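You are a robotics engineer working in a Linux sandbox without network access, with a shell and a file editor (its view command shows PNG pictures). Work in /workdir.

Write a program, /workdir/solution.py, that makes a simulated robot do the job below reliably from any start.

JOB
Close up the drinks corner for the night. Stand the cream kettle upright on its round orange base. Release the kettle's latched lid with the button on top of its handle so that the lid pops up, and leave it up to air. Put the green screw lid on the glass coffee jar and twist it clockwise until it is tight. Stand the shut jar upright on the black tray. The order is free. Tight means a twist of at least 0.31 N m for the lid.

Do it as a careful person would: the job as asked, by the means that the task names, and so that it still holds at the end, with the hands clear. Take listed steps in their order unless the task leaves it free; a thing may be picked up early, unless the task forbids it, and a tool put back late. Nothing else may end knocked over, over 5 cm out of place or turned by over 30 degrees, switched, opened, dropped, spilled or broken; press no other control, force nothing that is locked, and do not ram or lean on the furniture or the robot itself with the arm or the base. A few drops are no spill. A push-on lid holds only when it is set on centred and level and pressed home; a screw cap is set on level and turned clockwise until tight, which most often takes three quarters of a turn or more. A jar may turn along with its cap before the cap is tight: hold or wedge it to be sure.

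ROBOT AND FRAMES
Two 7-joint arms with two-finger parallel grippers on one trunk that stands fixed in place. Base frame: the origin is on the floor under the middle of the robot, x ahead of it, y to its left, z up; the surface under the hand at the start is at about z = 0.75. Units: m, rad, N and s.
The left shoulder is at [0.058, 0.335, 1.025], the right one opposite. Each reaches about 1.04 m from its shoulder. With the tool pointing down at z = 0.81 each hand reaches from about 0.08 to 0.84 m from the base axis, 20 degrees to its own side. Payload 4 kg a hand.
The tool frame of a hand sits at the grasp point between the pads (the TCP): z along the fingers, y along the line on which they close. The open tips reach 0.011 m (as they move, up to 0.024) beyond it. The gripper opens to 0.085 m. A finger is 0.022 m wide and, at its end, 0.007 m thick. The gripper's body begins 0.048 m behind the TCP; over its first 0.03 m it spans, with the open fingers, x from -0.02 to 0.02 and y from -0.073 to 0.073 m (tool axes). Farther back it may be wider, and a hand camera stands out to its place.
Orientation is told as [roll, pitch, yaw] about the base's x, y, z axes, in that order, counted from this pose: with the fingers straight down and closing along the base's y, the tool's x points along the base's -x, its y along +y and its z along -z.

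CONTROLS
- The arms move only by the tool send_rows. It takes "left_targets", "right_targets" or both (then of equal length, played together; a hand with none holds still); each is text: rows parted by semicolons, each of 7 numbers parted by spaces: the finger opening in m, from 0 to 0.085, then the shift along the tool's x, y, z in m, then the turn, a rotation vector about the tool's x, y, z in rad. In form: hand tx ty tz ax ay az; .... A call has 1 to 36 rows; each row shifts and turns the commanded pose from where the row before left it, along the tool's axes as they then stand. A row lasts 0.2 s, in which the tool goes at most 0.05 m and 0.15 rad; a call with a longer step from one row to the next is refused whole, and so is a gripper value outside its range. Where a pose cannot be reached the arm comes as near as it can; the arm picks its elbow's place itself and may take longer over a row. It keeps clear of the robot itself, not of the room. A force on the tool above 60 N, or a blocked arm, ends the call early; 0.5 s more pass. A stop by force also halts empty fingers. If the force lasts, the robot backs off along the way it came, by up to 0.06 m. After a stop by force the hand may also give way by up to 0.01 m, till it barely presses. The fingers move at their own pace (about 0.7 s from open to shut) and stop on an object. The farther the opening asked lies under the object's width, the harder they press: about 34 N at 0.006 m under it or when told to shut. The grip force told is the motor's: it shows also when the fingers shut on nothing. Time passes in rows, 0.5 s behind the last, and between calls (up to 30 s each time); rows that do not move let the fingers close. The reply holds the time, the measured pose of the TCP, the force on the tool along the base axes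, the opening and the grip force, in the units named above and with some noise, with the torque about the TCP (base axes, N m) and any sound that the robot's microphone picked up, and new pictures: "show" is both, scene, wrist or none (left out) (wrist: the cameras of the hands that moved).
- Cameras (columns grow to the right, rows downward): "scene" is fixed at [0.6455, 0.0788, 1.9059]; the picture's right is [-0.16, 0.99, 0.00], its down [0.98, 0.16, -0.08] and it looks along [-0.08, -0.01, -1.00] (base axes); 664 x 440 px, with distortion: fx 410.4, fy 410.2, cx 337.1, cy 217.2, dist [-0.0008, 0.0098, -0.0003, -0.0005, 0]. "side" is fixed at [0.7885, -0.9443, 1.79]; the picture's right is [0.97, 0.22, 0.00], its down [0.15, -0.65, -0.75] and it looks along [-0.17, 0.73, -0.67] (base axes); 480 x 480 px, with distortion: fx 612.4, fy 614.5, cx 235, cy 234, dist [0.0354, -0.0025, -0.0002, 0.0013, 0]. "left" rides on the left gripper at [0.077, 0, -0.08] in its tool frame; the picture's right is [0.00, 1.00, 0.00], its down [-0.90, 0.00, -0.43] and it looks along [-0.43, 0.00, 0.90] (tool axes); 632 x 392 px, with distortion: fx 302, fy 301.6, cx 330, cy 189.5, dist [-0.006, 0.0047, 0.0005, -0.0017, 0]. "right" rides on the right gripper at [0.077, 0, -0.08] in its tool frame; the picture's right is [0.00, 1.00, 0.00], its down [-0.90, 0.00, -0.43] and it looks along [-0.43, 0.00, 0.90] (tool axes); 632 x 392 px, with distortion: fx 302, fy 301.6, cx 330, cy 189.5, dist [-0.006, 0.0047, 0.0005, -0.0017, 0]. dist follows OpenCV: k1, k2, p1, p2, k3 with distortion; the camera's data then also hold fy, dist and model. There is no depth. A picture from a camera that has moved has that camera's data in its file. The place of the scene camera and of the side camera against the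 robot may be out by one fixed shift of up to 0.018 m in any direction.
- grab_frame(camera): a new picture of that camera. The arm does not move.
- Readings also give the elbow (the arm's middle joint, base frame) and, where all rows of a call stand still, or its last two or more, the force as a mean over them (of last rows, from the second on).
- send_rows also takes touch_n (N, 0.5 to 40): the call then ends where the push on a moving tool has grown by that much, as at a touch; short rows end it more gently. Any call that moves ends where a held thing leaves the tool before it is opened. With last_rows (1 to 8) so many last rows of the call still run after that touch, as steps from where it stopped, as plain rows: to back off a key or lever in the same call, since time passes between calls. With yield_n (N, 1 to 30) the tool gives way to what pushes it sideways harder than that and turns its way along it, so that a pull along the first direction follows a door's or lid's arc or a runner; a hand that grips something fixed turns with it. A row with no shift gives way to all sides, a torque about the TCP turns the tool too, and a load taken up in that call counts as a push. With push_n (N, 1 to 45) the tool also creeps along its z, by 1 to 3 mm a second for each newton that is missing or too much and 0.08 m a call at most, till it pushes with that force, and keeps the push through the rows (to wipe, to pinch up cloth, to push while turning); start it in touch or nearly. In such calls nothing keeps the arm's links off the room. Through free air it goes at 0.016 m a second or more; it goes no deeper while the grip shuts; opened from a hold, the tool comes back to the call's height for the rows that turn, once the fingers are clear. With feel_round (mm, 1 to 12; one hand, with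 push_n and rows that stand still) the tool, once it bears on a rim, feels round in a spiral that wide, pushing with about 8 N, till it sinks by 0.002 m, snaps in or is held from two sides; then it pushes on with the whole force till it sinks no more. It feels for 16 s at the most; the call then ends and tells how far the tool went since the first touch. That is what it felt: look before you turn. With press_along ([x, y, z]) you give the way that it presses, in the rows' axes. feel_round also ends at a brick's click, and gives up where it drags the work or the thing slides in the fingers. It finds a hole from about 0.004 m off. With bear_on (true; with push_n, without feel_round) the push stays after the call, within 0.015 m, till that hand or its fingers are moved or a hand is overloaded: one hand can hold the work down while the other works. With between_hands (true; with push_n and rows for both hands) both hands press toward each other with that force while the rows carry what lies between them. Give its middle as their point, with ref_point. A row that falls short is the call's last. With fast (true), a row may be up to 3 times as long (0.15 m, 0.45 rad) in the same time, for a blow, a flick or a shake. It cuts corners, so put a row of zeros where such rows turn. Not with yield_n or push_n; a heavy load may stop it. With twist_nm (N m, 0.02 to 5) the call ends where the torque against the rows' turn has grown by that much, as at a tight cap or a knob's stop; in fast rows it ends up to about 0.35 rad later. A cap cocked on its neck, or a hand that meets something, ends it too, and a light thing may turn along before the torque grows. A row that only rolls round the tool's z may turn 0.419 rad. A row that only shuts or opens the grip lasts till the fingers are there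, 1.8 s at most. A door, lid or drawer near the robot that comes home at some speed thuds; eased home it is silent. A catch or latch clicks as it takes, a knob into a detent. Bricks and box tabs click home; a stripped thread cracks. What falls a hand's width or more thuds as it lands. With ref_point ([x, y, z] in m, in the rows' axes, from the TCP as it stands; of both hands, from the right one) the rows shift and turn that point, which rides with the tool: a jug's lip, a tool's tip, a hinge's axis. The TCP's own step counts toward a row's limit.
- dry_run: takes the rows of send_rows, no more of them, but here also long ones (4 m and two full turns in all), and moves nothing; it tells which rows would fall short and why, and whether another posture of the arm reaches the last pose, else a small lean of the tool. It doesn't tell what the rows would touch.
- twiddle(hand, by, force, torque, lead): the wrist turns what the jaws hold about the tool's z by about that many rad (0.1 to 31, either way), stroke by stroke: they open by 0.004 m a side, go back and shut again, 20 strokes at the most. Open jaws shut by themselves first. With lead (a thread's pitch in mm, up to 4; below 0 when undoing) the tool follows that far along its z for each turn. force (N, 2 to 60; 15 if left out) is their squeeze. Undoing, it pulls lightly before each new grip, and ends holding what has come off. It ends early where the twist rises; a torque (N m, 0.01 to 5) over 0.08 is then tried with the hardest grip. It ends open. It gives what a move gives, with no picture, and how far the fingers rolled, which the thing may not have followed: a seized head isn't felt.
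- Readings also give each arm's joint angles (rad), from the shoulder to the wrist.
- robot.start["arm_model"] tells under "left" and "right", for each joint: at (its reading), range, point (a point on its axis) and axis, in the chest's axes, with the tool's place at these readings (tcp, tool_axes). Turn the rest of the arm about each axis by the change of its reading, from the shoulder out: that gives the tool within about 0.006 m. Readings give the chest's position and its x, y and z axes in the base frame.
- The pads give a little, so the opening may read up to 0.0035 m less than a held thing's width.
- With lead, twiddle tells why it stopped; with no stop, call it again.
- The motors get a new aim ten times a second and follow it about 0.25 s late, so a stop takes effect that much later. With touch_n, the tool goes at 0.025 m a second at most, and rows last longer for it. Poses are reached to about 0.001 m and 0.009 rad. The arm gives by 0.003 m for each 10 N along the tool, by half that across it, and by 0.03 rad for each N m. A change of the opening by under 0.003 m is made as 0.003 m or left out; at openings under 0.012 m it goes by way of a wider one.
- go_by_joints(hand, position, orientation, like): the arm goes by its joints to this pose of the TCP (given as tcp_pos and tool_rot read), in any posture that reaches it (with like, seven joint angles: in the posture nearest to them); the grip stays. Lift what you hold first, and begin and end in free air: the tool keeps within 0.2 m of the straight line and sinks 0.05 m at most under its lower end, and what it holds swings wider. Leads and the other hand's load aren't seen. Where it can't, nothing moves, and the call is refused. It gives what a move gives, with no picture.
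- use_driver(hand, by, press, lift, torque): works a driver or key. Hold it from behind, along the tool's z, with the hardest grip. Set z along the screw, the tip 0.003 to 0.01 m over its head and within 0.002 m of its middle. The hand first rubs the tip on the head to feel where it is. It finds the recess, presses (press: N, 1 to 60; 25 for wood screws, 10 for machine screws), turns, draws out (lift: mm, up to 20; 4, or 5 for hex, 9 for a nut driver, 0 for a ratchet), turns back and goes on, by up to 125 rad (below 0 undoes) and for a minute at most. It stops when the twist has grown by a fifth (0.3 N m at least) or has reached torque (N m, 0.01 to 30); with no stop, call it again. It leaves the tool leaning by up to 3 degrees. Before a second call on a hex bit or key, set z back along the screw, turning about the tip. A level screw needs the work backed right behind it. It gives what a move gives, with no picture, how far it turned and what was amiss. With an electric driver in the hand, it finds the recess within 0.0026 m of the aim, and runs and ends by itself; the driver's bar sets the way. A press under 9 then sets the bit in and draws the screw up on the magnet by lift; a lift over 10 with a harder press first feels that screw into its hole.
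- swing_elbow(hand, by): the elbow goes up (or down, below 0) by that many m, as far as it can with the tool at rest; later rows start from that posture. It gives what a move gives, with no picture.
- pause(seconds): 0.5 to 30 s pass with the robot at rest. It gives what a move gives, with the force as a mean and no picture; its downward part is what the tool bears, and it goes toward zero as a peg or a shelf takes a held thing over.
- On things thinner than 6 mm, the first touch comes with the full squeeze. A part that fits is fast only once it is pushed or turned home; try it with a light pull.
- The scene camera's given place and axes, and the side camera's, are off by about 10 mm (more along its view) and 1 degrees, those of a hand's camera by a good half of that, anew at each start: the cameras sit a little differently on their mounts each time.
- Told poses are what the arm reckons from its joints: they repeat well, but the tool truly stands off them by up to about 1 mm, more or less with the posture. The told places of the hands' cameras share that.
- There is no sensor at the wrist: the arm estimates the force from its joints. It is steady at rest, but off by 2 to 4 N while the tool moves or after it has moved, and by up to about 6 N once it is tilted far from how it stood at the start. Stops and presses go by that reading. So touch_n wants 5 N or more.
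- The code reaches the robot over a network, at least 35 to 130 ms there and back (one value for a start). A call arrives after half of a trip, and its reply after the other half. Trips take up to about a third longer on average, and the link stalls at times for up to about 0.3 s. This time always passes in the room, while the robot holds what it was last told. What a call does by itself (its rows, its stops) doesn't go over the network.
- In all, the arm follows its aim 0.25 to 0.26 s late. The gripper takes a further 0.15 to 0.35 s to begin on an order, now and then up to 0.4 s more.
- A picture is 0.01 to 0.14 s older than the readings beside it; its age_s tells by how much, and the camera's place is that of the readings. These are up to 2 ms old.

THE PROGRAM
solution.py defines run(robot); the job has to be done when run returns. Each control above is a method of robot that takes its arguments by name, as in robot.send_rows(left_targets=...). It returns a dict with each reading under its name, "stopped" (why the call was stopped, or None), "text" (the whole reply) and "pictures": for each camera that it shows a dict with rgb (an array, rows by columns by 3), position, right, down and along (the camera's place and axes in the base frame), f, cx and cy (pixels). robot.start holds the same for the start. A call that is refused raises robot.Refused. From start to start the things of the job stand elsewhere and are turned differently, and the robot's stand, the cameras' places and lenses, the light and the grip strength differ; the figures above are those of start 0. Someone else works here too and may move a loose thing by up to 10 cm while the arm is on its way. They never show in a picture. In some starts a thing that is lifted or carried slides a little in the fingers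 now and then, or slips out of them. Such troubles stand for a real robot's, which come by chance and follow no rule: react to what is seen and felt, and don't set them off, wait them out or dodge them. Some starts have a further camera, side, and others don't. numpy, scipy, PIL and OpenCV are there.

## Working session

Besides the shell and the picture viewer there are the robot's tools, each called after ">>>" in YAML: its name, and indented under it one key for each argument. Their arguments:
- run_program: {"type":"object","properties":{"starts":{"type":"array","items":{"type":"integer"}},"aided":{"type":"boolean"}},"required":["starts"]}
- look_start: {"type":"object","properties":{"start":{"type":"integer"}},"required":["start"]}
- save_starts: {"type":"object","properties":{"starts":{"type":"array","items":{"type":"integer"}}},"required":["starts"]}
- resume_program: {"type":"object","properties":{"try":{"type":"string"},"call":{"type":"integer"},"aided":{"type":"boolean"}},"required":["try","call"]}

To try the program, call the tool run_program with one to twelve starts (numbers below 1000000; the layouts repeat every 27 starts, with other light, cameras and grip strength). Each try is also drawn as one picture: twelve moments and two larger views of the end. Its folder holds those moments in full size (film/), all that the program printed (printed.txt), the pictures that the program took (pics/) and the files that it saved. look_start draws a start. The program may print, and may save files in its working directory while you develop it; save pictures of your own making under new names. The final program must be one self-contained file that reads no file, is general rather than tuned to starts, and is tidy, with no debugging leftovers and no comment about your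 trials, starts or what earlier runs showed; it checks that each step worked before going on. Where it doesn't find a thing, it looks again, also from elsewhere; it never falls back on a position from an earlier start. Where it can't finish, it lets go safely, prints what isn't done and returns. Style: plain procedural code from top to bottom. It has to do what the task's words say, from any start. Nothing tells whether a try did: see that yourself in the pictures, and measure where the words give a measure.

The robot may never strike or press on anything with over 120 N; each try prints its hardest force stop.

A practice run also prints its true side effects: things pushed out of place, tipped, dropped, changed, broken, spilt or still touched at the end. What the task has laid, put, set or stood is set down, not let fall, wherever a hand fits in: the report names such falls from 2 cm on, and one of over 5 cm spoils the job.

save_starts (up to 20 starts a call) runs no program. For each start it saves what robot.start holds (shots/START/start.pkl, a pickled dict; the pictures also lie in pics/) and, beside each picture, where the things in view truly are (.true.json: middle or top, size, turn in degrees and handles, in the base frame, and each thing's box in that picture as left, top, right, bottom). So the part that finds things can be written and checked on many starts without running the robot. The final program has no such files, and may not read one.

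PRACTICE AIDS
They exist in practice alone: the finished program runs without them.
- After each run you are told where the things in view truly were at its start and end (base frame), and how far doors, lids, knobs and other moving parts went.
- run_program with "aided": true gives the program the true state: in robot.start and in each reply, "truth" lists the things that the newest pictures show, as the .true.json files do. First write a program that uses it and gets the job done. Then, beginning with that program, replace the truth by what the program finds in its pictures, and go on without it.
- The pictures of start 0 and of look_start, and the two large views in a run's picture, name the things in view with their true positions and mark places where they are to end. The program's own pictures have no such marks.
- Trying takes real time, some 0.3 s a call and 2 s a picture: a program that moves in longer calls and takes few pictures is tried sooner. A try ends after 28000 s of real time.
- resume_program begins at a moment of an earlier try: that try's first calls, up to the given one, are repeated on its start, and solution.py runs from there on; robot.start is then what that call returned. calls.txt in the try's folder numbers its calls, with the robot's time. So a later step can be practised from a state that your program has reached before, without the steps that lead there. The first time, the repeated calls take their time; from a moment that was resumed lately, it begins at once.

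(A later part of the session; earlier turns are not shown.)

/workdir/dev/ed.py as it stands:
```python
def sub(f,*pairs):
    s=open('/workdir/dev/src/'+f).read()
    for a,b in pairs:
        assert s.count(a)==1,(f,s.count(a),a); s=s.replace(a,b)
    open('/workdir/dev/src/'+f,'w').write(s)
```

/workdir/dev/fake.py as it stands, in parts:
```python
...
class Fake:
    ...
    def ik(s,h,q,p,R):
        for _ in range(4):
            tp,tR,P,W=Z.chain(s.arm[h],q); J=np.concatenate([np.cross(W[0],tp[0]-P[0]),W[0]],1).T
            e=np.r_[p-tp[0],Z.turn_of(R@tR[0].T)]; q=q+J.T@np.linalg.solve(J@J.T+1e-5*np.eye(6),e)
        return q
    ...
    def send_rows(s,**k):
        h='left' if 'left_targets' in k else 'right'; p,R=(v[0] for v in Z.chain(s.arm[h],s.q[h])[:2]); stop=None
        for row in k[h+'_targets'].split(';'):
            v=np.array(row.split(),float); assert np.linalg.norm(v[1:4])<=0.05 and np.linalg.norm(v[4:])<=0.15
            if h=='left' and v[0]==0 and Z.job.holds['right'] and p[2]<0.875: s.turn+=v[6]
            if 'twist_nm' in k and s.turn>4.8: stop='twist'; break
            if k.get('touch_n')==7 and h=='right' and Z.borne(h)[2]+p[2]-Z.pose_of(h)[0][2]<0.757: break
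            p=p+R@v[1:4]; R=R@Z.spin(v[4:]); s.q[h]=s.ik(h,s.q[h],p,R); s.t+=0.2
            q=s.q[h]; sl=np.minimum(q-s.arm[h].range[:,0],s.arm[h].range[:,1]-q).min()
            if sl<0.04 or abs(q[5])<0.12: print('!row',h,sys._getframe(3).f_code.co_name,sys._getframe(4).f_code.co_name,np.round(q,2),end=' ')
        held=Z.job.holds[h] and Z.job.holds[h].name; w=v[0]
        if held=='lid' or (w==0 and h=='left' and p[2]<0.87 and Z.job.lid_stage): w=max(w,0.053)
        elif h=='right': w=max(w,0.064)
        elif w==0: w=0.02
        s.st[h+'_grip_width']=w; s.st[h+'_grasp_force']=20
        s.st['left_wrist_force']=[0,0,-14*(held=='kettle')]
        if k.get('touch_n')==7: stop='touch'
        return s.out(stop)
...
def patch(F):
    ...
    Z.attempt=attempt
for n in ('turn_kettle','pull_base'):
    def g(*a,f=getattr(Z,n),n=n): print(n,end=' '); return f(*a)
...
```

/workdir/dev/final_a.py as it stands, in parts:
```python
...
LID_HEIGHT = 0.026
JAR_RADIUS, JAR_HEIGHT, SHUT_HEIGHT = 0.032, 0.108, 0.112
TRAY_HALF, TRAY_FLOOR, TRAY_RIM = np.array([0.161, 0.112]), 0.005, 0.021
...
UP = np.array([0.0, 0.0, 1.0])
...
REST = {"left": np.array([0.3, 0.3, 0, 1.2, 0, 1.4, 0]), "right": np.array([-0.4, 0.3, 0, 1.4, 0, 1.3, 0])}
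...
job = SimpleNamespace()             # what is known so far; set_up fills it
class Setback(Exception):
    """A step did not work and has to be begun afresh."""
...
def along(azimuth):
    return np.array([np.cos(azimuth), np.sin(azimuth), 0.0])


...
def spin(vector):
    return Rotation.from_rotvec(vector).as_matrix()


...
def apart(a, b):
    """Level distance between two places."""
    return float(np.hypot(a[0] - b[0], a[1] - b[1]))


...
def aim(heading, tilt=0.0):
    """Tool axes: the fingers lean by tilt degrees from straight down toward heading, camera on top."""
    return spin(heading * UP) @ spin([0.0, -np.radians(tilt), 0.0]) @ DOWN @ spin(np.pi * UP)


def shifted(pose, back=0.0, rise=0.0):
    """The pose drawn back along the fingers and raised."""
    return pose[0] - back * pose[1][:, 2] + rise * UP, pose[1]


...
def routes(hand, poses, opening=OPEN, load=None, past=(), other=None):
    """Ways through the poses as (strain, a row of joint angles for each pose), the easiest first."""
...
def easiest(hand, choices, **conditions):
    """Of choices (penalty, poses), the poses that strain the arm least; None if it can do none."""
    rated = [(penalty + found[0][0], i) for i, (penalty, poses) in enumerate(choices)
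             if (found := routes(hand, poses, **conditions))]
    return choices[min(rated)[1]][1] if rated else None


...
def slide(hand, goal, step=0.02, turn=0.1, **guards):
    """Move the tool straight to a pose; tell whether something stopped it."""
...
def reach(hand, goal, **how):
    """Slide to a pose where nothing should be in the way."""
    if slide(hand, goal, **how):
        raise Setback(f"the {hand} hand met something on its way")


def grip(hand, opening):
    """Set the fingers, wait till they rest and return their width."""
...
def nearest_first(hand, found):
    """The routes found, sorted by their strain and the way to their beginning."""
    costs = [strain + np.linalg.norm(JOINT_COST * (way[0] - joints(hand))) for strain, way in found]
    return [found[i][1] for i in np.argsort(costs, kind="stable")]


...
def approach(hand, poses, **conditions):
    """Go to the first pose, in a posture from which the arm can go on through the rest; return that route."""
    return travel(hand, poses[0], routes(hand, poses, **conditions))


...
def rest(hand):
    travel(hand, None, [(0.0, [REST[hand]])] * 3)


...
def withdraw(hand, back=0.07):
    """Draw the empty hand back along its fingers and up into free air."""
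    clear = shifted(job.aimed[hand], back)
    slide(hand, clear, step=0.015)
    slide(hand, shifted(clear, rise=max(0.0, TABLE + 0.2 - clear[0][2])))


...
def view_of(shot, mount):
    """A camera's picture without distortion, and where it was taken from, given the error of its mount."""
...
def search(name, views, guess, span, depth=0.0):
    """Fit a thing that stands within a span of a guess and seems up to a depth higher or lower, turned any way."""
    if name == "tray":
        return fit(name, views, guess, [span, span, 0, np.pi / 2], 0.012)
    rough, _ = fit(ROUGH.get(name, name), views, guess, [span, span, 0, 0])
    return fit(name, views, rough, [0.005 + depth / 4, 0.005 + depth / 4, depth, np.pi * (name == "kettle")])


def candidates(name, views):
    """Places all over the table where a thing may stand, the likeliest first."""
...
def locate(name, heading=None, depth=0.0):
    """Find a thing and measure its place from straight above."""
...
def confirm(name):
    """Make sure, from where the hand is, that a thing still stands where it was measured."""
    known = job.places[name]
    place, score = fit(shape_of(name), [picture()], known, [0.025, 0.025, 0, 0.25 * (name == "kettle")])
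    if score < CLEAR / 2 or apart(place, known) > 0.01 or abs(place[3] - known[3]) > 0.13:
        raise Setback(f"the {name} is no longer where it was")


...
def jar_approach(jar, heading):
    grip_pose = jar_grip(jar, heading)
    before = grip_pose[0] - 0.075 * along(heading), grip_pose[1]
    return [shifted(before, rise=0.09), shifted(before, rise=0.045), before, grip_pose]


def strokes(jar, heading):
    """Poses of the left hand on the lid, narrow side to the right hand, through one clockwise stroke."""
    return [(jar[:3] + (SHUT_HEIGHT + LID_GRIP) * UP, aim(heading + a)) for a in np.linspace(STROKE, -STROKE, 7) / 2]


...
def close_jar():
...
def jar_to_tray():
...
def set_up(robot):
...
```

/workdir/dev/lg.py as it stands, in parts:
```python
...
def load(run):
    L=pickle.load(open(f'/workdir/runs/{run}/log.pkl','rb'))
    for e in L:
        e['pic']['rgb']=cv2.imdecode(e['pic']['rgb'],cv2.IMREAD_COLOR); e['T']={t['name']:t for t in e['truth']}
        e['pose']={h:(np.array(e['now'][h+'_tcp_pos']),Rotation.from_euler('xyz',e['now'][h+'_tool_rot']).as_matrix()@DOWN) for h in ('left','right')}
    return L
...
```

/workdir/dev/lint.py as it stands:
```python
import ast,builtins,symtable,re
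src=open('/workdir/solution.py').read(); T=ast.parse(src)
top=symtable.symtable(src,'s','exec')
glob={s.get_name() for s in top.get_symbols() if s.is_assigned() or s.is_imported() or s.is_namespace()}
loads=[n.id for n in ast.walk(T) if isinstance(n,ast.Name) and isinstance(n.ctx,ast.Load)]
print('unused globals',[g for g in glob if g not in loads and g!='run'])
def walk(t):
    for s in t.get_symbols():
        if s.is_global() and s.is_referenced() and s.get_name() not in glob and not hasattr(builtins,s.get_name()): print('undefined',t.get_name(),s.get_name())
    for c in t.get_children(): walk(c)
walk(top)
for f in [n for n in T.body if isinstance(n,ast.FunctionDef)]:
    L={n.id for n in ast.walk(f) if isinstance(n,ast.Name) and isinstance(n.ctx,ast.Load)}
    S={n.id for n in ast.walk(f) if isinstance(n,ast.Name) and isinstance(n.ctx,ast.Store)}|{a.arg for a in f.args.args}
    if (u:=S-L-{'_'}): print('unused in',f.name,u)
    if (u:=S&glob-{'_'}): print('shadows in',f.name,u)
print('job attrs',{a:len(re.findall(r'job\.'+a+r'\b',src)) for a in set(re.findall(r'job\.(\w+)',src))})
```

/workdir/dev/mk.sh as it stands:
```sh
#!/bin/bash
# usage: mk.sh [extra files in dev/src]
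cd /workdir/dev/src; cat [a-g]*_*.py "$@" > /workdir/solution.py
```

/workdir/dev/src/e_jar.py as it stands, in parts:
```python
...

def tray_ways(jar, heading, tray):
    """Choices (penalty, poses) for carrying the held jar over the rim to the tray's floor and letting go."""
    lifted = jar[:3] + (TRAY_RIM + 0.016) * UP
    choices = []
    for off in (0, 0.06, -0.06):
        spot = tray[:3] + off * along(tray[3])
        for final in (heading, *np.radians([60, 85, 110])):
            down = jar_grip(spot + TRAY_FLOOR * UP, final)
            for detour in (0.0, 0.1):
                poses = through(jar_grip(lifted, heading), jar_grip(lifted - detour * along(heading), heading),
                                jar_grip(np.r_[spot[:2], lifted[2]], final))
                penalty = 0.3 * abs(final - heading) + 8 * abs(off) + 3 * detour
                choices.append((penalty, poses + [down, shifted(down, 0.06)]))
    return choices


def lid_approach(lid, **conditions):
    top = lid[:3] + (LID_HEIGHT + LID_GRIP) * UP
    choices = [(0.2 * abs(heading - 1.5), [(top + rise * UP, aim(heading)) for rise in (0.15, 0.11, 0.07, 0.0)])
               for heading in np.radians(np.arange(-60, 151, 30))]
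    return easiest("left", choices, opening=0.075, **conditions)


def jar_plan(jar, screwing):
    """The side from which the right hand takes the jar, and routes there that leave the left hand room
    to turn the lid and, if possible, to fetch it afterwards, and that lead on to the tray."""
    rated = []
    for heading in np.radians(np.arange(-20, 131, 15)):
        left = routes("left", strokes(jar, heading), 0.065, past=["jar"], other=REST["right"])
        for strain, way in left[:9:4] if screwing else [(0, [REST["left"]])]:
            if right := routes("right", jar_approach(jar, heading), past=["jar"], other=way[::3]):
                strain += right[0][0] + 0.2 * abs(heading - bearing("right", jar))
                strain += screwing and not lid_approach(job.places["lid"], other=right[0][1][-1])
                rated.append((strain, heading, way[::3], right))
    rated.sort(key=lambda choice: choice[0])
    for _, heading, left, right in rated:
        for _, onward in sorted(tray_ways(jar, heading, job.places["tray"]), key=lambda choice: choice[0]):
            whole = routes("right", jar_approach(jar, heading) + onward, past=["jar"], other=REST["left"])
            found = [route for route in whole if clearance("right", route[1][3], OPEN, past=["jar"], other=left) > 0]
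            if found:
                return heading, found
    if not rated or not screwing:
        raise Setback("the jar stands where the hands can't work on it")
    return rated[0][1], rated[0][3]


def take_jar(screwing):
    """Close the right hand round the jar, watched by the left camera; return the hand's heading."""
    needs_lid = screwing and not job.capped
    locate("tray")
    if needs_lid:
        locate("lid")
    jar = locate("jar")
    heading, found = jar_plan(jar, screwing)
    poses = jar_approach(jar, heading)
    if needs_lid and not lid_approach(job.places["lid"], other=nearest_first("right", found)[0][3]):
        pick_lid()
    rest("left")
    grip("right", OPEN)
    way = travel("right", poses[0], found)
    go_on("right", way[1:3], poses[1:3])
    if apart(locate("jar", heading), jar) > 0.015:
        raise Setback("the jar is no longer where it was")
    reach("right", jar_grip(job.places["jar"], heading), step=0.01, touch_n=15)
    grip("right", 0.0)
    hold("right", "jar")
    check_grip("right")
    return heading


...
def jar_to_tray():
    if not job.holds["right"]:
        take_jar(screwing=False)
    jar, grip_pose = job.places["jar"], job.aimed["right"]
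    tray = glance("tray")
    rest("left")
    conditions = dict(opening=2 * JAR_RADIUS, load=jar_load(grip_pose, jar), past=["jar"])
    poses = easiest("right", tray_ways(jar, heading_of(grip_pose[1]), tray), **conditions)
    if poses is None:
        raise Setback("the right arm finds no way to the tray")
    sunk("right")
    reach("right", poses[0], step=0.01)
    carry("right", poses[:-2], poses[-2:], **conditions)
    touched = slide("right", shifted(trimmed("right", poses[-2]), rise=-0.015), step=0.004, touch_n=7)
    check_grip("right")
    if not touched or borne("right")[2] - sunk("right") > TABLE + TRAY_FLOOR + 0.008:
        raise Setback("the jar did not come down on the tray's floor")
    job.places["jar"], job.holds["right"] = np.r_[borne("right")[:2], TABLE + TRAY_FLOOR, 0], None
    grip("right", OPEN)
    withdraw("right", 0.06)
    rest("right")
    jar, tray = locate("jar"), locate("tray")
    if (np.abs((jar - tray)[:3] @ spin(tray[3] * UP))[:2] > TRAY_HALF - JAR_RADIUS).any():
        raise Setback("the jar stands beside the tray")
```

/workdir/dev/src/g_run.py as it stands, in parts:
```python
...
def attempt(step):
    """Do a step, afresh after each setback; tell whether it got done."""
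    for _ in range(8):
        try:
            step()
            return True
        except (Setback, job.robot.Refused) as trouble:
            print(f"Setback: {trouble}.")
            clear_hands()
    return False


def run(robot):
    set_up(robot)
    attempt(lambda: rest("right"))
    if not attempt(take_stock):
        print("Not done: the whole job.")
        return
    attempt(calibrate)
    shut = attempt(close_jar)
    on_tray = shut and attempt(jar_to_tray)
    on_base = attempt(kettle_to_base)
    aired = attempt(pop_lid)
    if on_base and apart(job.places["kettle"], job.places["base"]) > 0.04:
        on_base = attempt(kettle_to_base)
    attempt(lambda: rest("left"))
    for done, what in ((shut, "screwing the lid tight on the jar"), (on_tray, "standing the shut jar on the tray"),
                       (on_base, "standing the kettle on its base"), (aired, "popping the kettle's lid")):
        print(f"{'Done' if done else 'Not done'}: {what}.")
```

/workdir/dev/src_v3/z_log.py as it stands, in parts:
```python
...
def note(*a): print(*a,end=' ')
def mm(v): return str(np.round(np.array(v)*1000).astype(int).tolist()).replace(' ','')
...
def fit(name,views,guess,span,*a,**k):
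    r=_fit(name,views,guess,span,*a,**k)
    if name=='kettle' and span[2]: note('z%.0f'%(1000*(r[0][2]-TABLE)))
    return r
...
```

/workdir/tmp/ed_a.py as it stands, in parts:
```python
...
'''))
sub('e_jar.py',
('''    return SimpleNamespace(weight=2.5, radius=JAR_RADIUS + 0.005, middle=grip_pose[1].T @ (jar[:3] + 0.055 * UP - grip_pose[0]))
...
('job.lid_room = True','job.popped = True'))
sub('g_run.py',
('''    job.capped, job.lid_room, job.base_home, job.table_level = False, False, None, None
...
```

View /workdir/runs/052_start2050/film.png

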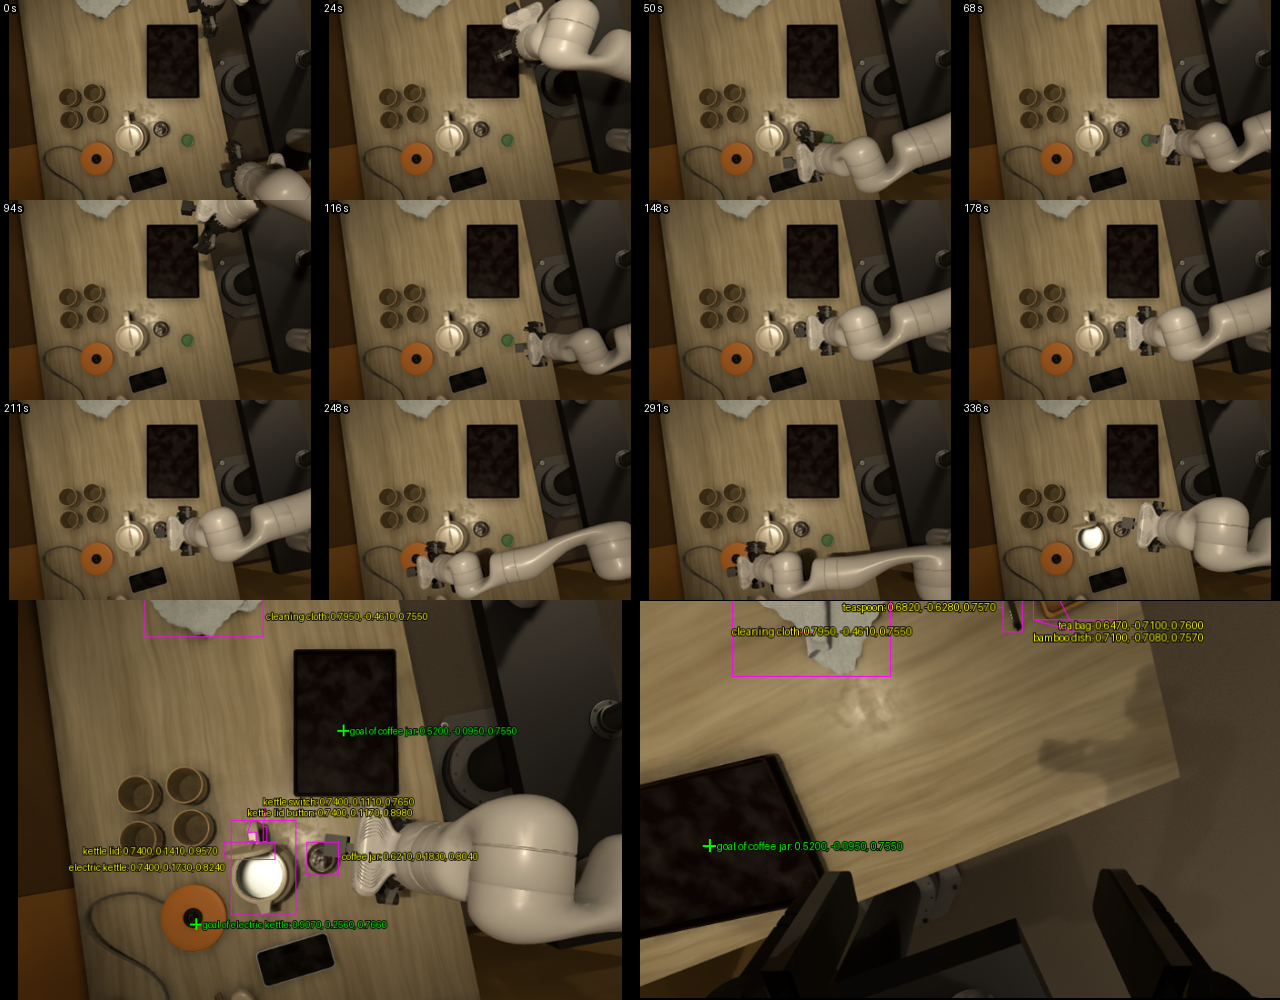

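```bash
cd /workdir; python3 -c "
import pickle,numpy as np
L=pickle.load(open('tmp/lay.pkl','rb'))
for n in range(27):
    l=L[n]; print(n,{k:np.round(v,3).tolist() for k,v in l.items() if k in('jar','lid','kettle','tray','base')},'gap %.3f'%(np.hypot(*(np.array(l['jar'][:2])-l['kettle'][:2]))-0.094))
"; ls runs | grep -E "start(25|52|79|106|133|295|322|1105)$"; cat dev/mck.py
```

```text
0 {'kettle': [0.74, 0.14, -1.571], 'base': [0.933, 0.252], 'jar': [0.383, 0.208], 'lid': [0.52, 0.2], 'tray': [0.479, -0.115, 1.676]} gap 0.269
1 {'kettle': [0.69, 0.14, -1.571], 'base': [0.887, 0.247], 'jar': [0.415, 0.286], 'lid': [0.47, 0.2], 'tray': [0.423, -0.069, 1.1]} gap 0.217
2 {'kettle': [0.77, 0.225, 2.758], 'base': [0.967, 0.241], 'jar': [0.521, 0.105], 'lid': [0.47, 0.25], 'tray': [0.53, -0.129, -1.623]} gap 0.182
3 {'kettle': [0.613, 0.089, 0.0], 'base': [0.873, 0.234], 'jar': [0.358, 0.048], 'lid': [0.47, 0.2], 'tray': [0.479, -0.198, -0.14]} gap 0.164
4 {'kettle': [0.624, 0.14, 0.489], 'base': [0.912, 0.405], 'jar': [0.337, 0.051], 'lid': [0.47, 0.2], 'tray': [0.502, -0.185, -1.379]} gap 0.206
5 {'kettle': [0.617, 0.128, 0.436], 'base': [0.912, 0.405], 'jar': [0.347, 0.163], 'lid': [0.47, 0.2], 'tray': [0.444, -0.178, -0.995]} gap 0.178
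6 {'kettle': [0.72, 0.177, -3.054], 'base': [0.862, 0.405], 'jar': [0.347, 0.238], 'lid': [0.42, 0.2], 'tray': [0.504, -0.191, -1.274]} gap 0.284
7 {'kettle': [0.648, 0.163, 3.019], 'base': [0.862, 0.405], 'jar': [0.341, 0.309], 'lid': [0.42, 0.2], 'tray': [0.343, -0.15, -1.553]} gap 0.246
8 {'kettle': [0.631, 0.151, -0.454], 'base': [0.912, 0.405], 'jar': [0.514, 0.292], 'lid': [0.47, 0.2], 'tray': [0.477, -0.117, -0.157]} gap 0.089
9 {'kettle': [0.675, 0.125, 1.414], 'base': [0.934, 0.216], 'jar': [0.4, 0.107], 'lid': [0.47, 0.2], 'tray': [0.443, -0.202, -3.054]} gap 0.182
10 {'kettle': [0.676, 0.181, -1.204], 'base': [0.926, 0.226], 'jar': [0.388, -0.053], 'lid': [0.52, 0.2], 'tray': [0.63, -0.095, -0.052]} gap 0.277
11 {'kettle': [0.598, 0.15, 3.124], 'base': [0.862, 0.455], 'jar': [0.288, 0.083], 'lid': [0.42, 0.25], 'tray': [0.497, -0.187, -3.107]} gap 0.223
12 {'kettle': [0.722, 0.132, -1.501], 'base': [0.923, 0.268], 'jar': [0.682, 0.266], 'lid': [0.52, 0.25], 'tray': [0.438, -0.13, -1.606]} gap 0.046
13 {'kettle': [0.663, 0.224, 2.967], 'base': [0.862, 0.455], 'jar': [0.302, 0.086], 'lid': [0.42, 0.25], 'tray': [0.456, -0.11, 0.017]} gap 0.292
14 {'kettle': [0.69, 0.19, -1.571], 'base': [0.912, 0.455], 'jar': [0.553, 0.273], 'lid': [0.47, 0.25], 'tray': [0.611, -0.116, 1.641]} gap 0.066
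15 {'kettle': [0.69, 0.14, -1.571], 'base': [0.912, 0.405], 'jar': [0.565, 0.063], 'lid': [0.47, 0.2], 'tray': [0.472, -0.237, 0.157]} gap 0.053
16 {'kettle': [0.667, 0.147, 1.763], 'base': [0.919, 0.24], 'jar': [0.333, 0.231], 'lid': [0.47, 0.2], 'tray': [0.555, -0.128, 3.072]} gap 0.250
17 {'kettle': [0.596, 0.152, 1.396], 'base': [0.844, 0.181], 'jar': [0.292, 0.178], 'lid': [0.42, 0.2], 'tray': [0.356, -0.292, 1.676]} gap 0.211
18 {'kettle': [0.676, 0.187, -2.827], 'base': [0.912, 0.405], 'jar': [0.379, 0.244], 'lid': [0.47, 0.2], 'tray': [0.426, -0.125, -3.037]} gap 0.208
19 {'kettle': [0.681, 0.168, -1.693], 'base': [0.912, 0.405], 'jar': [0.547, 0.108], 'lid': [0.47, 0.2], 'tray': [0.512, -0.196, 1.71]} gap 0.053
20 {'kettle': [0.881, 0.198, -3.089], 'base': [0.912, 0.405], 'jar': [0.336, 0.034], 'lid': [0.47, 0.2], 'tray': [0.454, -0.204, 0.419]} gap 0.475
21 {'kettle': [0.655, 0.158, 1.169], 'base': [0.912, 0.455], 'jar': [0.361, 0.202], 'lid': [0.47, 0.25], 'tray': [0.432, -0.257, 1.78]} gap 0.203
22 {'kettle': [0.616, 0.183, -1.553], 'base': [0.81, 0.229], 'jar': [0.389, 0.12], 'lid': [0.42, 0.2], 'tray': [0.52, -0.202, 0.087]} gap 0.142
23 {'kettle': [0.715, 0.177, 3.072], 'base': [0.862, 0.405], 'jar': [0.557, 0.065], 'lid': [0.42, 0.2], 'tray': [0.347, -0.145, -1.449]} gap 0.100
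24 {'kettle': [0.65, 0.156, -1.501], 'base': [0.975, 0.221], 'jar': [0.434, 0.097], 'lid': [0.47, 0.2], 'tray': [0.483, -0.165, -1.239]} gap 0.130
25 {'kettle': [0.74, 0.19, -1.571], 'base': [0.907, 0.256], 'jar': [0.621, 0.183], 'lid': [0.52, 0.25], 'tray': [0.52, -0.095, 1.396]} gap 0.025
26 {'kettle': [0.651, 0.129, 1.484], 'base': [0.918, 0.216], 'jar': [0.336, -0.01], 'lid': [0.47, 0.2], 'tray': [0.471, -0.23, 1.588]} gap 0.250
028_start133
import sys,io,contextlib,time; sys.path[:0]=['/workdir/dev','/workdir']
import numpy as np, fake, solution as Z
from multiprocessing import Pool
def one(i):
    rng=np.random.default_rng(i); n=i%27; lay={k:np.array(v,float) for k,v in fake.LAY[n].items()}
    while True:
        a=rng.uniform(0,6.28); k=lay['kettle'].copy(); k[:2]+=rng.uniform(0.05,0.1)*np.array([np.cos(a),np.sin(a)]); k[2]+=rng.normal()*0.4
        if Z.apart(k,lay['base'])>0.15 and k[1]<0.27: break
    F=fake.Fake(n,lay); fake.patch(F); Z.set_up(F); Z.job.lid_stage=False; o=io.StringIO(); t=time.time()
    for m in Z.VIEWS: v=lay[m]; Z.job.places[m]=np.r_[v[:2],0.75,v[2] if len(v)>2 else 0]
    Z.job.places['jar']=Z.job.places['tray'].copy(); Z.job.places['kettle']=np.r_[k[:2],0.75,k[2]]
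    Z.job.lid_stage=False; res='ok'
    with contextlib.redirect_stdout(o):
        try: Z.rest('right'); Z.kettle_to_base(); Z.job.popped=False; Z.press_button(Z.job.places['kettle'])
        except Z.Setback as e: res=str(e)
    return i,n,np.round(k[:2],2),round(np.degrees(Z.wrap(k[2]))),res,o.getvalue()[:80],round(time.time()-t)
if __name__=='__main__':
    with Pool(4) as p: R=p.map(one,range(int(sys.argv[1])),1)
    bad=[r for r in R if r[4]!='ok' or '!' in r[5]]
    for r in bad: print(*r)
    print(len(bad),'of',len(R),'turns',sum('turn_k' in r[5] for r in R),'max cpu',max(r[6] for r in R))
```

```bash
cd /workdir && cat > tmp/j1.py <<'EOF'
import sys; sys.path[:0]=['/workdir/dev','/workdir']
import numpy as np, fake, solution as Z, json, glob, cv2
F=fake.Fake(25); 
# what the real try measured
V=[]
for f in sorted(glob.glob('runs/052_start2050/pics/*left.json'))[:8]:
    d=json.load(open(f)); d['rgb']=cv2.imread(f[:-4]+'png')[...,::-1]
    for k in ('position','right','down','along'): d[k]=np.array(d[k])
    V.append(Z.view_of(d,np.zeros(6))); print(f[-14:],end=' ')
V=V[:6]
for name in Z.VIEWS: print(name,Z.search(name,V,Z.candidates(name,V)[0],0.016))
fake.patch(F); Z.set_up(F); Z.rest('right')
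for dk in (0,-0.005,-0.01,-0.02):
    for m in Z.VIEWS: v=F.L[m]; Z.job.places[m]=np.r_[v[:2],0.75,v[2] if len(v)>2 else 0]
    Z.job.places['kettle'][0]+=dk; jar=Z.job.places['jar']
    print(dk,'left',[h for h in range(-20,131,15) if Z.routes("left", Z.strokes(jar, np.radians(h)), 0.065, past=["jar"], other=Z.REST["right"])],
      'right',[h for h in range(-20,131,15) if Z.routes("right", Z.jar_approach(jar, np.radians(h)), past=["jar"], other=Z.REST['left'])])
EOF
python3 tmp/j1.py
```

```text
/000_left.json /007_left.json /011_left.json /013_left.json /017_left.json /020_left.json /022_left.json /026_left.json lid (array([0.5115 , 0.24875, 0.75   , 0.     ]), np.float64(0.40051440342531663))
jar (array([0.616  , 0.19025, 0.75   , 0.     ]), np.float64(0.17801849476288858))
tray (array([ 0.512    , -0.0896875,  0.75     ,  1.39125  ]), np.float64(0.6430439003222046))
base (array([0.89225, 0.26125, 0.75   , 0.     ]), np.float64(0.3917079401660715))
kettle (array([ 0.7325 ,  0.19475,  0.75   , -1.605  ]), np.float64(0.44572821320674255))
0 left [10] right [-20, -5, 10, 25, 40, 55]
-0.005 left [] right [-20, -5, 10, 25, 40, 55]
-0.01 left [] right [-20, -5, 10, 25, 40]
-0.02 left [] right [-20, -5, 10, 25]
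```

```bash
cd /workdir && for f in runs/0[2345]*/printed.txt; do m=$(grep -o "MOVED [a-z]* \[[^]]*\] [0-9]* t[0-9]*\|the [a-z]* is no longer" $f | tr '\n' ';'); [ -n "$m" ] && echo "$(basename $(dirname $f)): $m"; done | cut -c1-200
```

```text
026_start27: MOVED tray [-54,122] 2 t243;
026_start28: MOVED tray [131,225] 3 t251;
026_start41: MOVED tray [-18,117] 2 t205;
026_start53: MOVED base [69,1] 2 t680;the kettle is no longer;MOVED kettle [-14,51] 2 t766;the kettle is no longer;the kettle is no longer;the kettle is no longer;
027_start80: MOVED tray [-4,45] 2 t247;
028_start125: MOVED jar [-3,3] 2 t129;MOVED tray [46,1] 2 t304;
028_start129: MOVED kettle [227,291] 16 t505;MOVED kettle [-2,0] 10 t604;the kettle is no longer;the kettle is no longer;
030_start129: MOVED kettle [16,-5] 1 t871;
031_start129: MOVED kettle [23,-11] 2 t441;MOVED kettle [-42,-15] 2 t578;
031_start53: MOVED tray [4,43] 2 t101;
033_start126: MOVED kettle [-111,-49] 2 t383;
033_start53: MOVED tray [4,43] 2 t102;
034_start126: MOVED kettle [7,-8] 3 t383;
035_start272: MOVED jar [-106,338] 9 t89;
035_start289: MOVED tray [-8,53] 2 t97;
035_start294: MOVED tray [-18,66] 2 t98;
041_start281: MOVED jar [-258,327] 9 t93;MOVED tray [-50,49] 2 t136;
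041_start284: MOVED tray [-5,107] 2 t82;
041_start290: MOVED base [-15,1] 1 t298;MOVED kettle [35,-5] 2 t668;
041_start299: MOVED kettle [21,8] 2 t420;
041_start316: MOVED tray [-3,58] 2 t91;
041_start323: MOVED tray [-12,30] 2 t104;
043_start272: MOVED jar [-106,338] 9 t92;
043_start290: MOVED tray [20,57] 2 t96;
043_start316: MOVED tray [-5,63] 2 t92;
043_start323: MOVED tray [-11,29] 2 t103;
044_start1080: MOVED tray [-6,-22] 1 t92;
044_start1082: MOVED jar [-103,339] 9 t99;
044_start1084: MOVED kettle [94,-31] 2 t469;
044_start1086: MOVED base [242,649] 10 t320;
044_start1089: MOVED tray [-52,36] 2 t104;
044_start1097: MOVED jar [-5,3] 2 t138;MOVED jar [2,-92] 2 t327;
044_start1102: MOVED tray [43,46] 2 t388;MOVED base [8,-5] 2 t729;the kettle is no longer;MOVED base [-4,1] 2 t817;MOVED base [3,1] 2 t1051;the kettle is no longer;
045_start1091: MOVED tray [-48,46] 2 t106;
045_start1094: MOVED tray [-8,108] 2 t98;
045_start1102: MOVED tray [39,48] 2 t98;
045_start1104: MOVED tray [-13,78] 2 t109;MOVED kettle [-90,-21] 2 t438;
050_start1097: MOVED jar [-4,3] 2 t146;
050_start1098: MOVED jar [15,-4] 1 t58;MOVED jar [6,14] 1 t290;
050_start1104: MOVED tray [-17,83] 2 t112;
```

```bash
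cd /workdir && cat > dev/mcj.py <<'EOF'
import sys,io,contextlib,time; sys.path[:0]=['/workdir/dev','/workdir']
import numpy as np, fake, solution as Z
from multiprocessing import Pool
def scene(i):
    rng=np.random.default_rng(i); n=i%27; lay={k:np.array(v,float) for k,v in fake.LAY[n].items()}
    while True:
        a=rng.uniform(0,6.28); j=lay['jar'].copy(); j[:2]+=rng.uniform(0.03,0.1)*np.array([np.cos(a),np.sin(a)])
        t=lay['tray']; k=lay['kettle']; loc=np.r_[j[:2]-t[:2],0]@Z.spin(t[2]*Z.UP)
        if Z.apart(j,k)>0.10 and Z.apart(j,k[:2]+0.085*Z.along(k[2])[:2])>0.06 and Z.apart(j,lay['lid'])>0.065 and j[0]>lay['lid'][0]-0.15 and j[1]<lay['lid'][1]+0.16 and (np.abs(loc[:2])>Z.TRAY_HALF+0.035).any(): break
    lay['jar']=j; return n,lay
def one(i):
    n,lay=scene(i)
    F=fake.Fake(n,lay); fake.patch(F); Z.set_up(F); o=io.StringIO(); t=time.time()
    for m in Z.VIEWS: v=lay[m]; Z.job.places[m]=np.r_[v[:2],0.75,v[2] if len(v)>2 else 0]
    res='ok'
    with contextlib.redirect_stdout(o):
        try: Z.rest('right'); Z.close_jar(); Z.jar_to_tray()
        except Z.Setback as e: res=str(e)
    return i,n,np.round(lay['jar'],2),'gap %.3f'%(Z.apart(lay['jar'],lay['kettle'])-0.094),res,o.getvalue().replace('The lid is screwed on with','')[:80].replace('\n',''),round(time.time()-t)
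if __name__=='__main__':
    with Pool(2) as p: R=p.map(one,eval(sys.argv[1]),1)
    bad=[r for r in R if r[4]!='ok' or '!' in r[5] or 'shift' in r[5]]
    for r in bad: print(*r)
    print(sum(r[4]!='ok' for r in R),'of',len(R),'max cpu',max(r[6] for r in R))
EOF
OMP_NUM_THREADS=1 timeout 560 python3 dev/mcj.py "range(162)"
```

```text
7 7 [0.28 0.24] gap 0.287 the left arm finds no free way  1.28 N m. 2
8 8 [0.55 0.25] gap 0.032 the jar stands where the hands can't work on it  0
25 25 [0.64 0.21] gap 0.011 the jar stands where the hands can't work on it  0
33 6 [0.28 0.26] gap 0.353 the left arm finds no free way  1.28 N m. 2
44 17 [0.33 0.21] gap 0.182 ok !row left slide set_lid_on [-0.12  0.29 -0.64  2.22  0.26  0.71 -3.02] !row left 3
62 8 [0.52 0.24] gap 0.047 the lid lies out of reach  1
66 12 [0.75 0.23] gap 0.008 the jar stands where the hands can't work on it  0
72 18 [0.39 0.22] gap 0.189 ok  1.28 N m.!row right slide withdraw [ 1.08  0.84 -0.29  2.49 -1.36 -1.52 -0.12] 3
88 7 [0.31 0.24] gap 0.251 ok !row left slide set_lid_on [-0.35  0.28 -0.84  2.28  0.32  0.7  -3.03] !row left 2
89 8 [0.51 0.26] gap 0.069 the lid lies out of reach  1
93 12 [0.75 0.26] gap 0.037 the jar stands where the hands can't work on it  0
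98 17 [0.38 0.15] gap 0.126 the lid lies out of reach  1
115 7 [0.32 0.24] gap 0.243 ok !row left slide set_lid_on [-0.29  0.31 -0.75  2.28  0.34  0.66 -3.02] !row left 2
116 8 [0.61 0.27] gap 0.024 the jar stands where the hands can't work on it  0
120 12 [0.7  0.24] gap 0.015 the jar stands where the hands can't work on it  0
126 18 [0.47 0.28] gap 0.134 ok  1.28 N m.!row right slide withdraw [ 1.08  0.84 -0.29  2.49 -1.36 -1.52 -0.12] 3
127 19 [0.59 0.13] gap 0.008 the jar stands where the hands can't work on it  0
147 12 [0.77 0.26] gap 0.042 the jar stands where the hands can't work on it  1
149 14 [0.6 0.3] gap 0.049 ok  1.28 N m.!row right slide withdraw [ 0.15  0.98 -0.7   2.49  2.63  1.7  -2.73] 2
151 16 [0.43 0.25] gap 0.168 the lid lies out of reach  2
14 of 162 max cpu 5
```

```bash
cd /workdir && cp -r dev/src dev/src_v4 && cat > tmp/ed_b.py <<'EOF'
import sys; sys.path.insert(0,'/workdir/dev')
from ed import sub
sub('e_jar.py',
('''def tray_ways(jar, heading, tray):''','''def off_tray(place):
    """How far a place lies outside the tray's rim; below zero inside it."""
    tray = job.places["tray"]
    return (np.abs((place - tray)[:3] @ spin(tray[3] * UP))[:2] - TRAY_HALF).max()


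def tray_ways(jar, heading, tray):'''),
('''    to turn the lid and, if possible, to fetch it afterwards, and that lead on to the tray."""''',
 '''    to turn the lid and, if possible, to fetch it afterwards, and that lead on to the tray. None if there are none."""'''),
('''    if not rated or not screwing:
        raise Setback("the jar stands where the hands can't work on it")
    return rated[0][1], rated[0][3]
''','''    return (rated[0][1], rated[0][3]) if rated and screwing else None


def free_spots(jar):
    """Places from the jar toward the tray with room round them and a straight way there, the nearest first."""
    lid, kettle, tray = (job.places[name] for name in ("lid", "kettle", "tray"))
    toward = np.arctan2(tray[1] - jar[1], tray[0] - jar[0])
    for far in (0.04, 0.08, 0.12, 0.16):
        for off in (0.0, 0.4, -0.4, 0.8, -0.8, 1.2, -1.2, 1.6, -1.6):
            spot = jar + np.r_[far * along(toward + off), 0]
            passing = min(apart(place, lid) for place in np.linspace(jar, spot, 9))
            clear_of_lid = job.capped or (apart(spot, lid) > 0.1 and passing >= min(0.066, apart(jar, lid)))
            if clear_of_lid and apart(spot, kettle) > 0.15 and off_tray(spot) > 0.05 and spot[0] > min(jar[0], lid[0]):
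                yield spot


def shift_jar(jar, screwing):
    """Take the jar by its neck and move it, just off the table, to where the hands can work on it."""
    load = SimpleNamespace(weight=2.5, radius=JAR_RADIUS - 0.004, middle=np.array([0, 0, JAR_HEIGHT / 2]))
    conditions = dict(opening=0.065, load=load, past=["jar"])
    for spot in free_spots(jar):
        stops = [(jar, 0.08), (jar, 0.04), *((place, 0.0) for place in np.linspace(jar, spot, 5)), (spot, 0.08)]
        choices = [(0.0, [(place[:3] + (JAR_HEIGHT + rise) * UP, aim(heading)) for place, rise in stops])
                   for heading in np.radians(np.arange(-120, 151, 15))]
        if (poses := easiest("left", choices, **conditions)) and jar_plan(spot, screwing):
            break
    else:
        raise Setback("there is no room to move the jar to")
    grip("left", 0.065)
    approach("left", poses, **conditions)
    confirm("jar")
    reach("left", poses[2], step=0.01, touch_n=15)
    if grip("left", 0.0) < 0.035:
        raise Setback("the fingers missed the jar's neck")
    reach("left", shifted(poses[2], rise=0.004))
    job.places["jar"] = spot
    reach("left", shifted(poses[-2], rise=0.004), step=0.008)
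    slide("left", shifted(poses[-2], rise=-0.002), step=0.002, touch_n=7)
    grip("left", 0.065)
    withdraw("left", 0.08)
'''),
('''    locate("tray")
    if needs_lid:
        locate("lid")
    jar = locate("jar")
    heading, found = jar_plan(jar, screwing)
    poses = jar_approach(jar, heading)
    if needs_lid and not lid_approach(job.places["lid"], other=nearest_first("right", found)[0][3]):
''','''    locate("tray")
    locate("kettle")
    lid = locate("lid") if needs_lid else None
    jar = locate("jar")
    plan = jar_plan(jar, screwing)
    if plan is None or (needs_lid and apart(jar, lid) < 0.1 and not lid_approach(lid)):
        shift_jar(jar, screwing)
        jar = locate("jar")
        plan = jar_plan(jar, screwing)
    if plan is None:
        raise Setback("the jar stands where the hands can't work on it")
    heading, found = plan
    poses = jar_approach(jar, heading)
    if needs_lid and not lid_approach(lid, other=nearest_first("right", found)[0][3]):
'''),
('''    jar, tray = locate("jar"), locate("tray")
    if (np.abs((jar - tray)[:3] @ spin(tray[3] * UP))[:2] > TRAY_HALF - JAR_RADIUS).any():
''','''    jar = locate("jar")
    locate("tray")
    if off_tray(jar) > -JAR_RADIUS:
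'''))
sub('g_run.py',
('''    for _ in range(8):
        try:''','''    for _ in range(4):
        try:'''),
('''    shut = attempt(close_jar)
    on_tray = shut and attempt(jar_to_tray)
    on_base = attempt(kettle_to_base)
    aired = attempt(pop_lid)
''','''    shut = on_tray = on_base = False
    for _ in range(3):              # a thing that was hemmed in may come free once the other has been put away
        shut = shut or attempt(close_jar)
        on_tray = on_tray or (shut and attempt(jar_to_tray))
        on_base = on_base or attempt(kettle_to_base)
    aired = attempt(pop_lid) or attempt(pop_lid)
'''))
EOF
python3 tmp/ed_b.py && dev/mk.sh && python3 dev/lint.py | grep -v shadows | head -3; awk 'length>120 {print FILENAME": "FNR": "length}' dev/src/[a-g]*_*.py
sed -i "s/for n in ('turn_kettle','pull_base'):/for n in ('turn_kettle','pull_base','shift_jar'):/; s/        elif w==0: w=0.02/        elif w==0: w=0.045 if sys._getframe(3).f_code.co_name=='shift_jar' else 0.02/" dev/fake.py
OMP_NUM_THREADS=1 timeout 560 python3 dev/mcj.py "range(216)"
```

```text
unused globals []
job attrs {'aimed': 27, 'now': 22, 'holds': 23, 'arms': 9, 'base_home': 6, 'opening': 5, 'places': 33, 'table_level': 4, 'robot': 8, 'popped': 3, 'capped': 7, 'surveys': 3, 'random': 3, 'view': 6, 'mount': 6}
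7 7 [0.28 0.24] gap 0.287 the left arm finds no free way  1.28 N m. 2
8 8 [0.55 0.25] gap 0.032 there is no room to move the jar to shift_jar  0
25 25 [0.64 0.21] gap 0.011 ok shift_jar  1.28 N m. 5
33 6 [0.28 0.26] gap 0.353 the left arm finds no free way  1.28 N m. 2
44 17 [0.33 0.21] gap 0.182 ok !row left slide set_lid_on [-0.12  0.29 -0.64  2.22  0.26  0.71 -3.02] !row left 3
62 8 [0.52 0.24] gap 0.047 there is no room to move the jar to shift_jar  2
66 12 [0.75 0.23] gap 0.008 there is no room to move the jar to shift_jar  1
72 18 [0.39 0.22] gap 0.189 ok  1.28 N m.!row right slide withdraw [ 1.08  0.84 -0.29  2.49 -1.36 -1.52 -0.12] 3
88 7 [0.31 0.24] gap 0.251 ok !row left slide set_lid_on [-0.35  0.28 -0.84  2.28  0.32  0.7  -3.03] !row left 2
89 8 [0.51 0.26] gap 0.069 there is no room to move the jar to shift_jar  1
93 12 [0.75 0.26] gap 0.037 there is no room to move the jar to shift_jar  2
98 17 [0.38 0.15] gap 0.126 ok shift_jar  1.28 N m. 5
115 7 [0.32 0.24] gap 0.243 ok !row left slide set_lid_on [-0.29  0.31 -0.75  2.28  0.34  0.66 -3.02] !row left 2
116 8 [0.61 0.27] gap 0.024 ok shift_jar  1.28 N m. 4
120 12 [0.7  0.24] gap 0.015 ok shift_jar  1.28 N m. 4
126 18 [0.47 0.28] gap 0.134 ok  1.28 N m.!row right slide withdraw [ 1.08  0.84 -0.29  2.49 -1.36 -1.52 -0.12] 3
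127 19 [0.59 0.13] gap 0.008 ok shift_jar  1.28 N m. 5
147 12 [0.77 0.26] gap 0.042 there is no room to move the jar to shift_jar  2
149 14 [0.6 0.3] gap 0.049 ok  1.28 N m.!row right slide withdraw [ 0.15  0.98 -0.7   2.49  2.63  1.7  -2.73] 2
151 16 [0.43 0.25] gap 0.168 there is no room to move the jar to shift_jar  2
163 1 [0.43 0.26] gap 0.194 there is no room to move the jar to shift_jar  2
167 5 [0.4  0.21] gap 0.136 there is no room to move the jar to shift_jar  2
170 8 [0.54 0.2 ] gap 0.011 there is no room to move the jar to shift_jar  0
174 12 [0.73 0.24] gap 0.013 ok shift_jar  1.28 N m. 3
176 14 [0.59 0.25] gap 0.026 ok shift_jar  1.28 N m.!row right slide withdraw [ 0.37  0.93 -0.37  2.49 -0.48 -1 5
197 8 [0.59 0.26] gap 0.020 there is no room to move the jar to shift_jar  0
201 12 [0.75 0.26] gap 0.039 there is no room to move the jar to shift_jar  2
203 14 [0.56 0.22] gap 0.036 ok  1.28 N m.!row right slide withdraw [ 0.15  0.98 -0.7   2.49  2.63  1.7  -2.73] 2
14 of 216 max cpu 5
```

```bash
cd /workdir && cat > tmp/ed_c.py <<'EOF'
import sys,re; sys.path.insert(0,'/workdir/dev')
from ed import sub
s=open('/workdir/dev/src/e_jar.py').read()
old=s[s.index('def free_spots(jar):'):s.index('def take_jar(')]
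sub('e_jar.py',(old,'''def free_spots(jar):
    """Places from the jar toward the tray with room round them, each with the lift that clears the lid on the way;
    the lowest and nearest first."""
    lid, kettle, tray = (job.places[name] for name in ("lid", "kettle", "tray"))
    toward, found = np.arctan2(tray[1] - jar[1], tray[0] - jar[0]), []
    for far in (0.04, 0.08, 0.12, 0.16, 0.2, 0.25):
        for off in (0.0, 0.3, -0.3, 0.6, -0.6, 0.9, -0.9, 1.2, -1.2, 1.6, -1.6):
            spot = jar + np.r_[far * along(toward + off), 0]
            gaps = [np.inf if job.capped else apart(place, lid) for place in np.linspace(jar, spot, 20)]
            room = min(gaps[-1] - 0.1, apart(spot, kettle) - 0.15, off_tray(spot) - 0.05, spot[0] - min(jar[0], lid[0]))
            if room > 0 and far * abs(off) < 0.2:
                found.append((spot, 0.004 if min(gaps) >= min(0.066, gaps[0]) else LID_HEIGHT + 0.008))
    return sorted(found, key=lambda choice: choice[1])


def shift_jar(jar, screwing):
    """Take the jar by its neck and move it, low over the table, to where the hands can work on it."""
    load = SimpleNamespace(weight=2.5, radius=JAR_RADIUS - 0.004, middle=np.array([0, 0, JAR_HEIGHT / 2]))
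    conditions = dict(opening=0.065, load=load, past=["jar"])
    for spot, lift in free_spots(jar):
        stops = [(jar, 0.08), (jar, 0.04), (jar, 0.0), *((place, lift) for place in np.linspace(jar, spot, 6)),
                 (spot, -0.003), (spot, 0.08)]
        choices = [(0.0, [(place[:3] + (JAR_HEIGHT + rise) * UP, aim(heading)) for place, rise in stops])
                   for heading in np.radians(np.arange(-120, 151, 15))]
        if (poses := easiest("left", choices, **conditions)) and jar_plan(spot, screwing):
            break
    else:
        raise Setback("there is no room to move the jar to")
    grip("left", 0.065)
    approach("left", poses, **conditions)
    confirm("jar")
    reach("left", poses[2], step=0.01, touch_n=15)
    if grip("left", 0.0) < 0.035:
        raise Setback("the fingers missed the jar's neck")
    reach("left", poses[3], step=0.008)
    reach("left", poses[-3], step=0.008)
    slide("left", poses[-2], step=0.003, touch_n=7)
    job.places["jar"] = spot
    grip("left", 0.065)
    withdraw("left", 0.08)


'''))
EOF
python3 tmp/ed_c.py && dev/mk.sh && awk 'length>120 {print FILENAME": "FNR": "length}' dev/src/[a-g]*_*.py
OMP_NUM_THREADS=1 timeout 560 python3 dev/mcj.py "[8,25,62,66,89,93,98,116,120,127,147,151,163,167,170,174,176,197,201]"
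```

```text
8 8 [0.55 0.25] gap 0.032 ok shift_jar  1.28 N m.!row right slide withdraw [ 0.99  0.88 -0.45  2.49 -1.4  -1 5
25 25 [0.64 0.21] gap 0.011 ok shift_jar  1.28 N m. 6
62 8 [0.52 0.24] gap 0.047 ok shift_jar  1.28 N m. 6
66 12 [0.75 0.23] gap 0.008 there is no room to move the jar to shift_jar  2
89 8 [0.51 0.26] gap 0.069 ok shift_jar  1.28 N m.!row right slide withdraw [ 0.99  0.88 -0.45  2.49 -1.4  -1 6
93 12 [0.75 0.26] gap 0.037 there is no room to move the jar to shift_jar  2
98 17 [0.38 0.15] gap 0.126 ok shift_jar  1.28 N m. 5
116 8 [0.61 0.27] gap 0.024 ok shift_jar  1.28 N m. 5
120 12 [0.7  0.24] gap 0.015 ok shift_jar  1.28 N m. 4
127 19 [0.59 0.13] gap 0.008 ok shift_jar  1.28 N m. 5
147 12 [0.77 0.26] gap 0.042 there is no room to move the jar to shift_jar  3
151 16 [0.43 0.25] gap 0.168 ok shift_jar  1.28 N m. 6
163 1 [0.43 0.26] gap 0.194 there is no room to move the jar to shift_jar  2
167 5 [0.4  0.21] gap 0.136 ok shift_jar  1.28 N m. 6
170 8 [0.54 0.2 ] gap 0.011 ok shift_jar  1.28 N m.!row right slide withdraw [ 0.99  0.88 -0.45  2.49 -1.4  -1 5
174 12 [0.73 0.24] gap 0.013 ok shift_jar  1.28 N m. 4
176 14 [0.59 0.25] gap 0.026 ok shift_jar  1.28 N m.!row right slide withdraw [ 0.37  0.93 -0.37  2.49 -0.48 -1 5
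197 8 [0.59 0.26] gap 0.020 there is no room to move the jar to shift_jar  1
201 12 [0.75 0.26] gap 0.039 there is no room to move the jar to shift_jar  3
6 of 19 max cpu 6
```

```bash
cd /workdir && python3 - <<'EOF'
import sys; sys.path.insert(0,'dev')
from ed import sub
sub('e_jar.py',('''            room = min(gaps[-1] - 0.1, apart(spot, kettle) - 0.15, off_tray(spot) - 0.05, spot[0] - min(jar[0], lid[0]))
            if room > 0 and far * abs(off) < 0.2:
''','''            has_room = gaps[-1] > 0.1 and apart(spot, kettle) > 0.15 and off_tray(spot) > 0.05
            if has_room and far * abs(off) < 0.2 and spot[0] > min(jar[0], lid[0]):
'''))
EOF
cat > dev/src/z_exp.py <<'EOF'

_jp=jar_plan; FIRST=[1]
def jar_plan(jar,screwing):
    if FIRST: FIRST.pop(); note('plan',_jp(jar,screwing) is not None); return None
    return _jp(jar,screwing)
_fs=free_spots
def free_spots(jar):
    f=_fs(jar)
    return f if jar[0]>0.56 else [c for c in f if c[1]>0.01] or f
_sj=shift_jar
def shift_jar(jar,s):
    _sj(jar,s); note('shifted',mm(jar[:2]),mm(job.places['jar'][:2]))
_cf=confirm
def confirm(name):
    _cf(name)
    if name=='jar':
        p,s=fit('jar',[job.view],job.places[name],[0.025,0.025,0,0]); note('conf',mm((p-job.places[name])[:2]),'%.2f'%s)
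_gr=grip
def grip(h,o):
    w=_gr(h,o)
    if sys._getframe(1).f_code.co_name=='shift_jar': note('w%.1f'%(1000*w))
    return w
def kettle_to_base(): pass
def pop_lid(): pass
EOF
dev/mk.sh z_log.py z_exp.py
```

```text
(no output)
```

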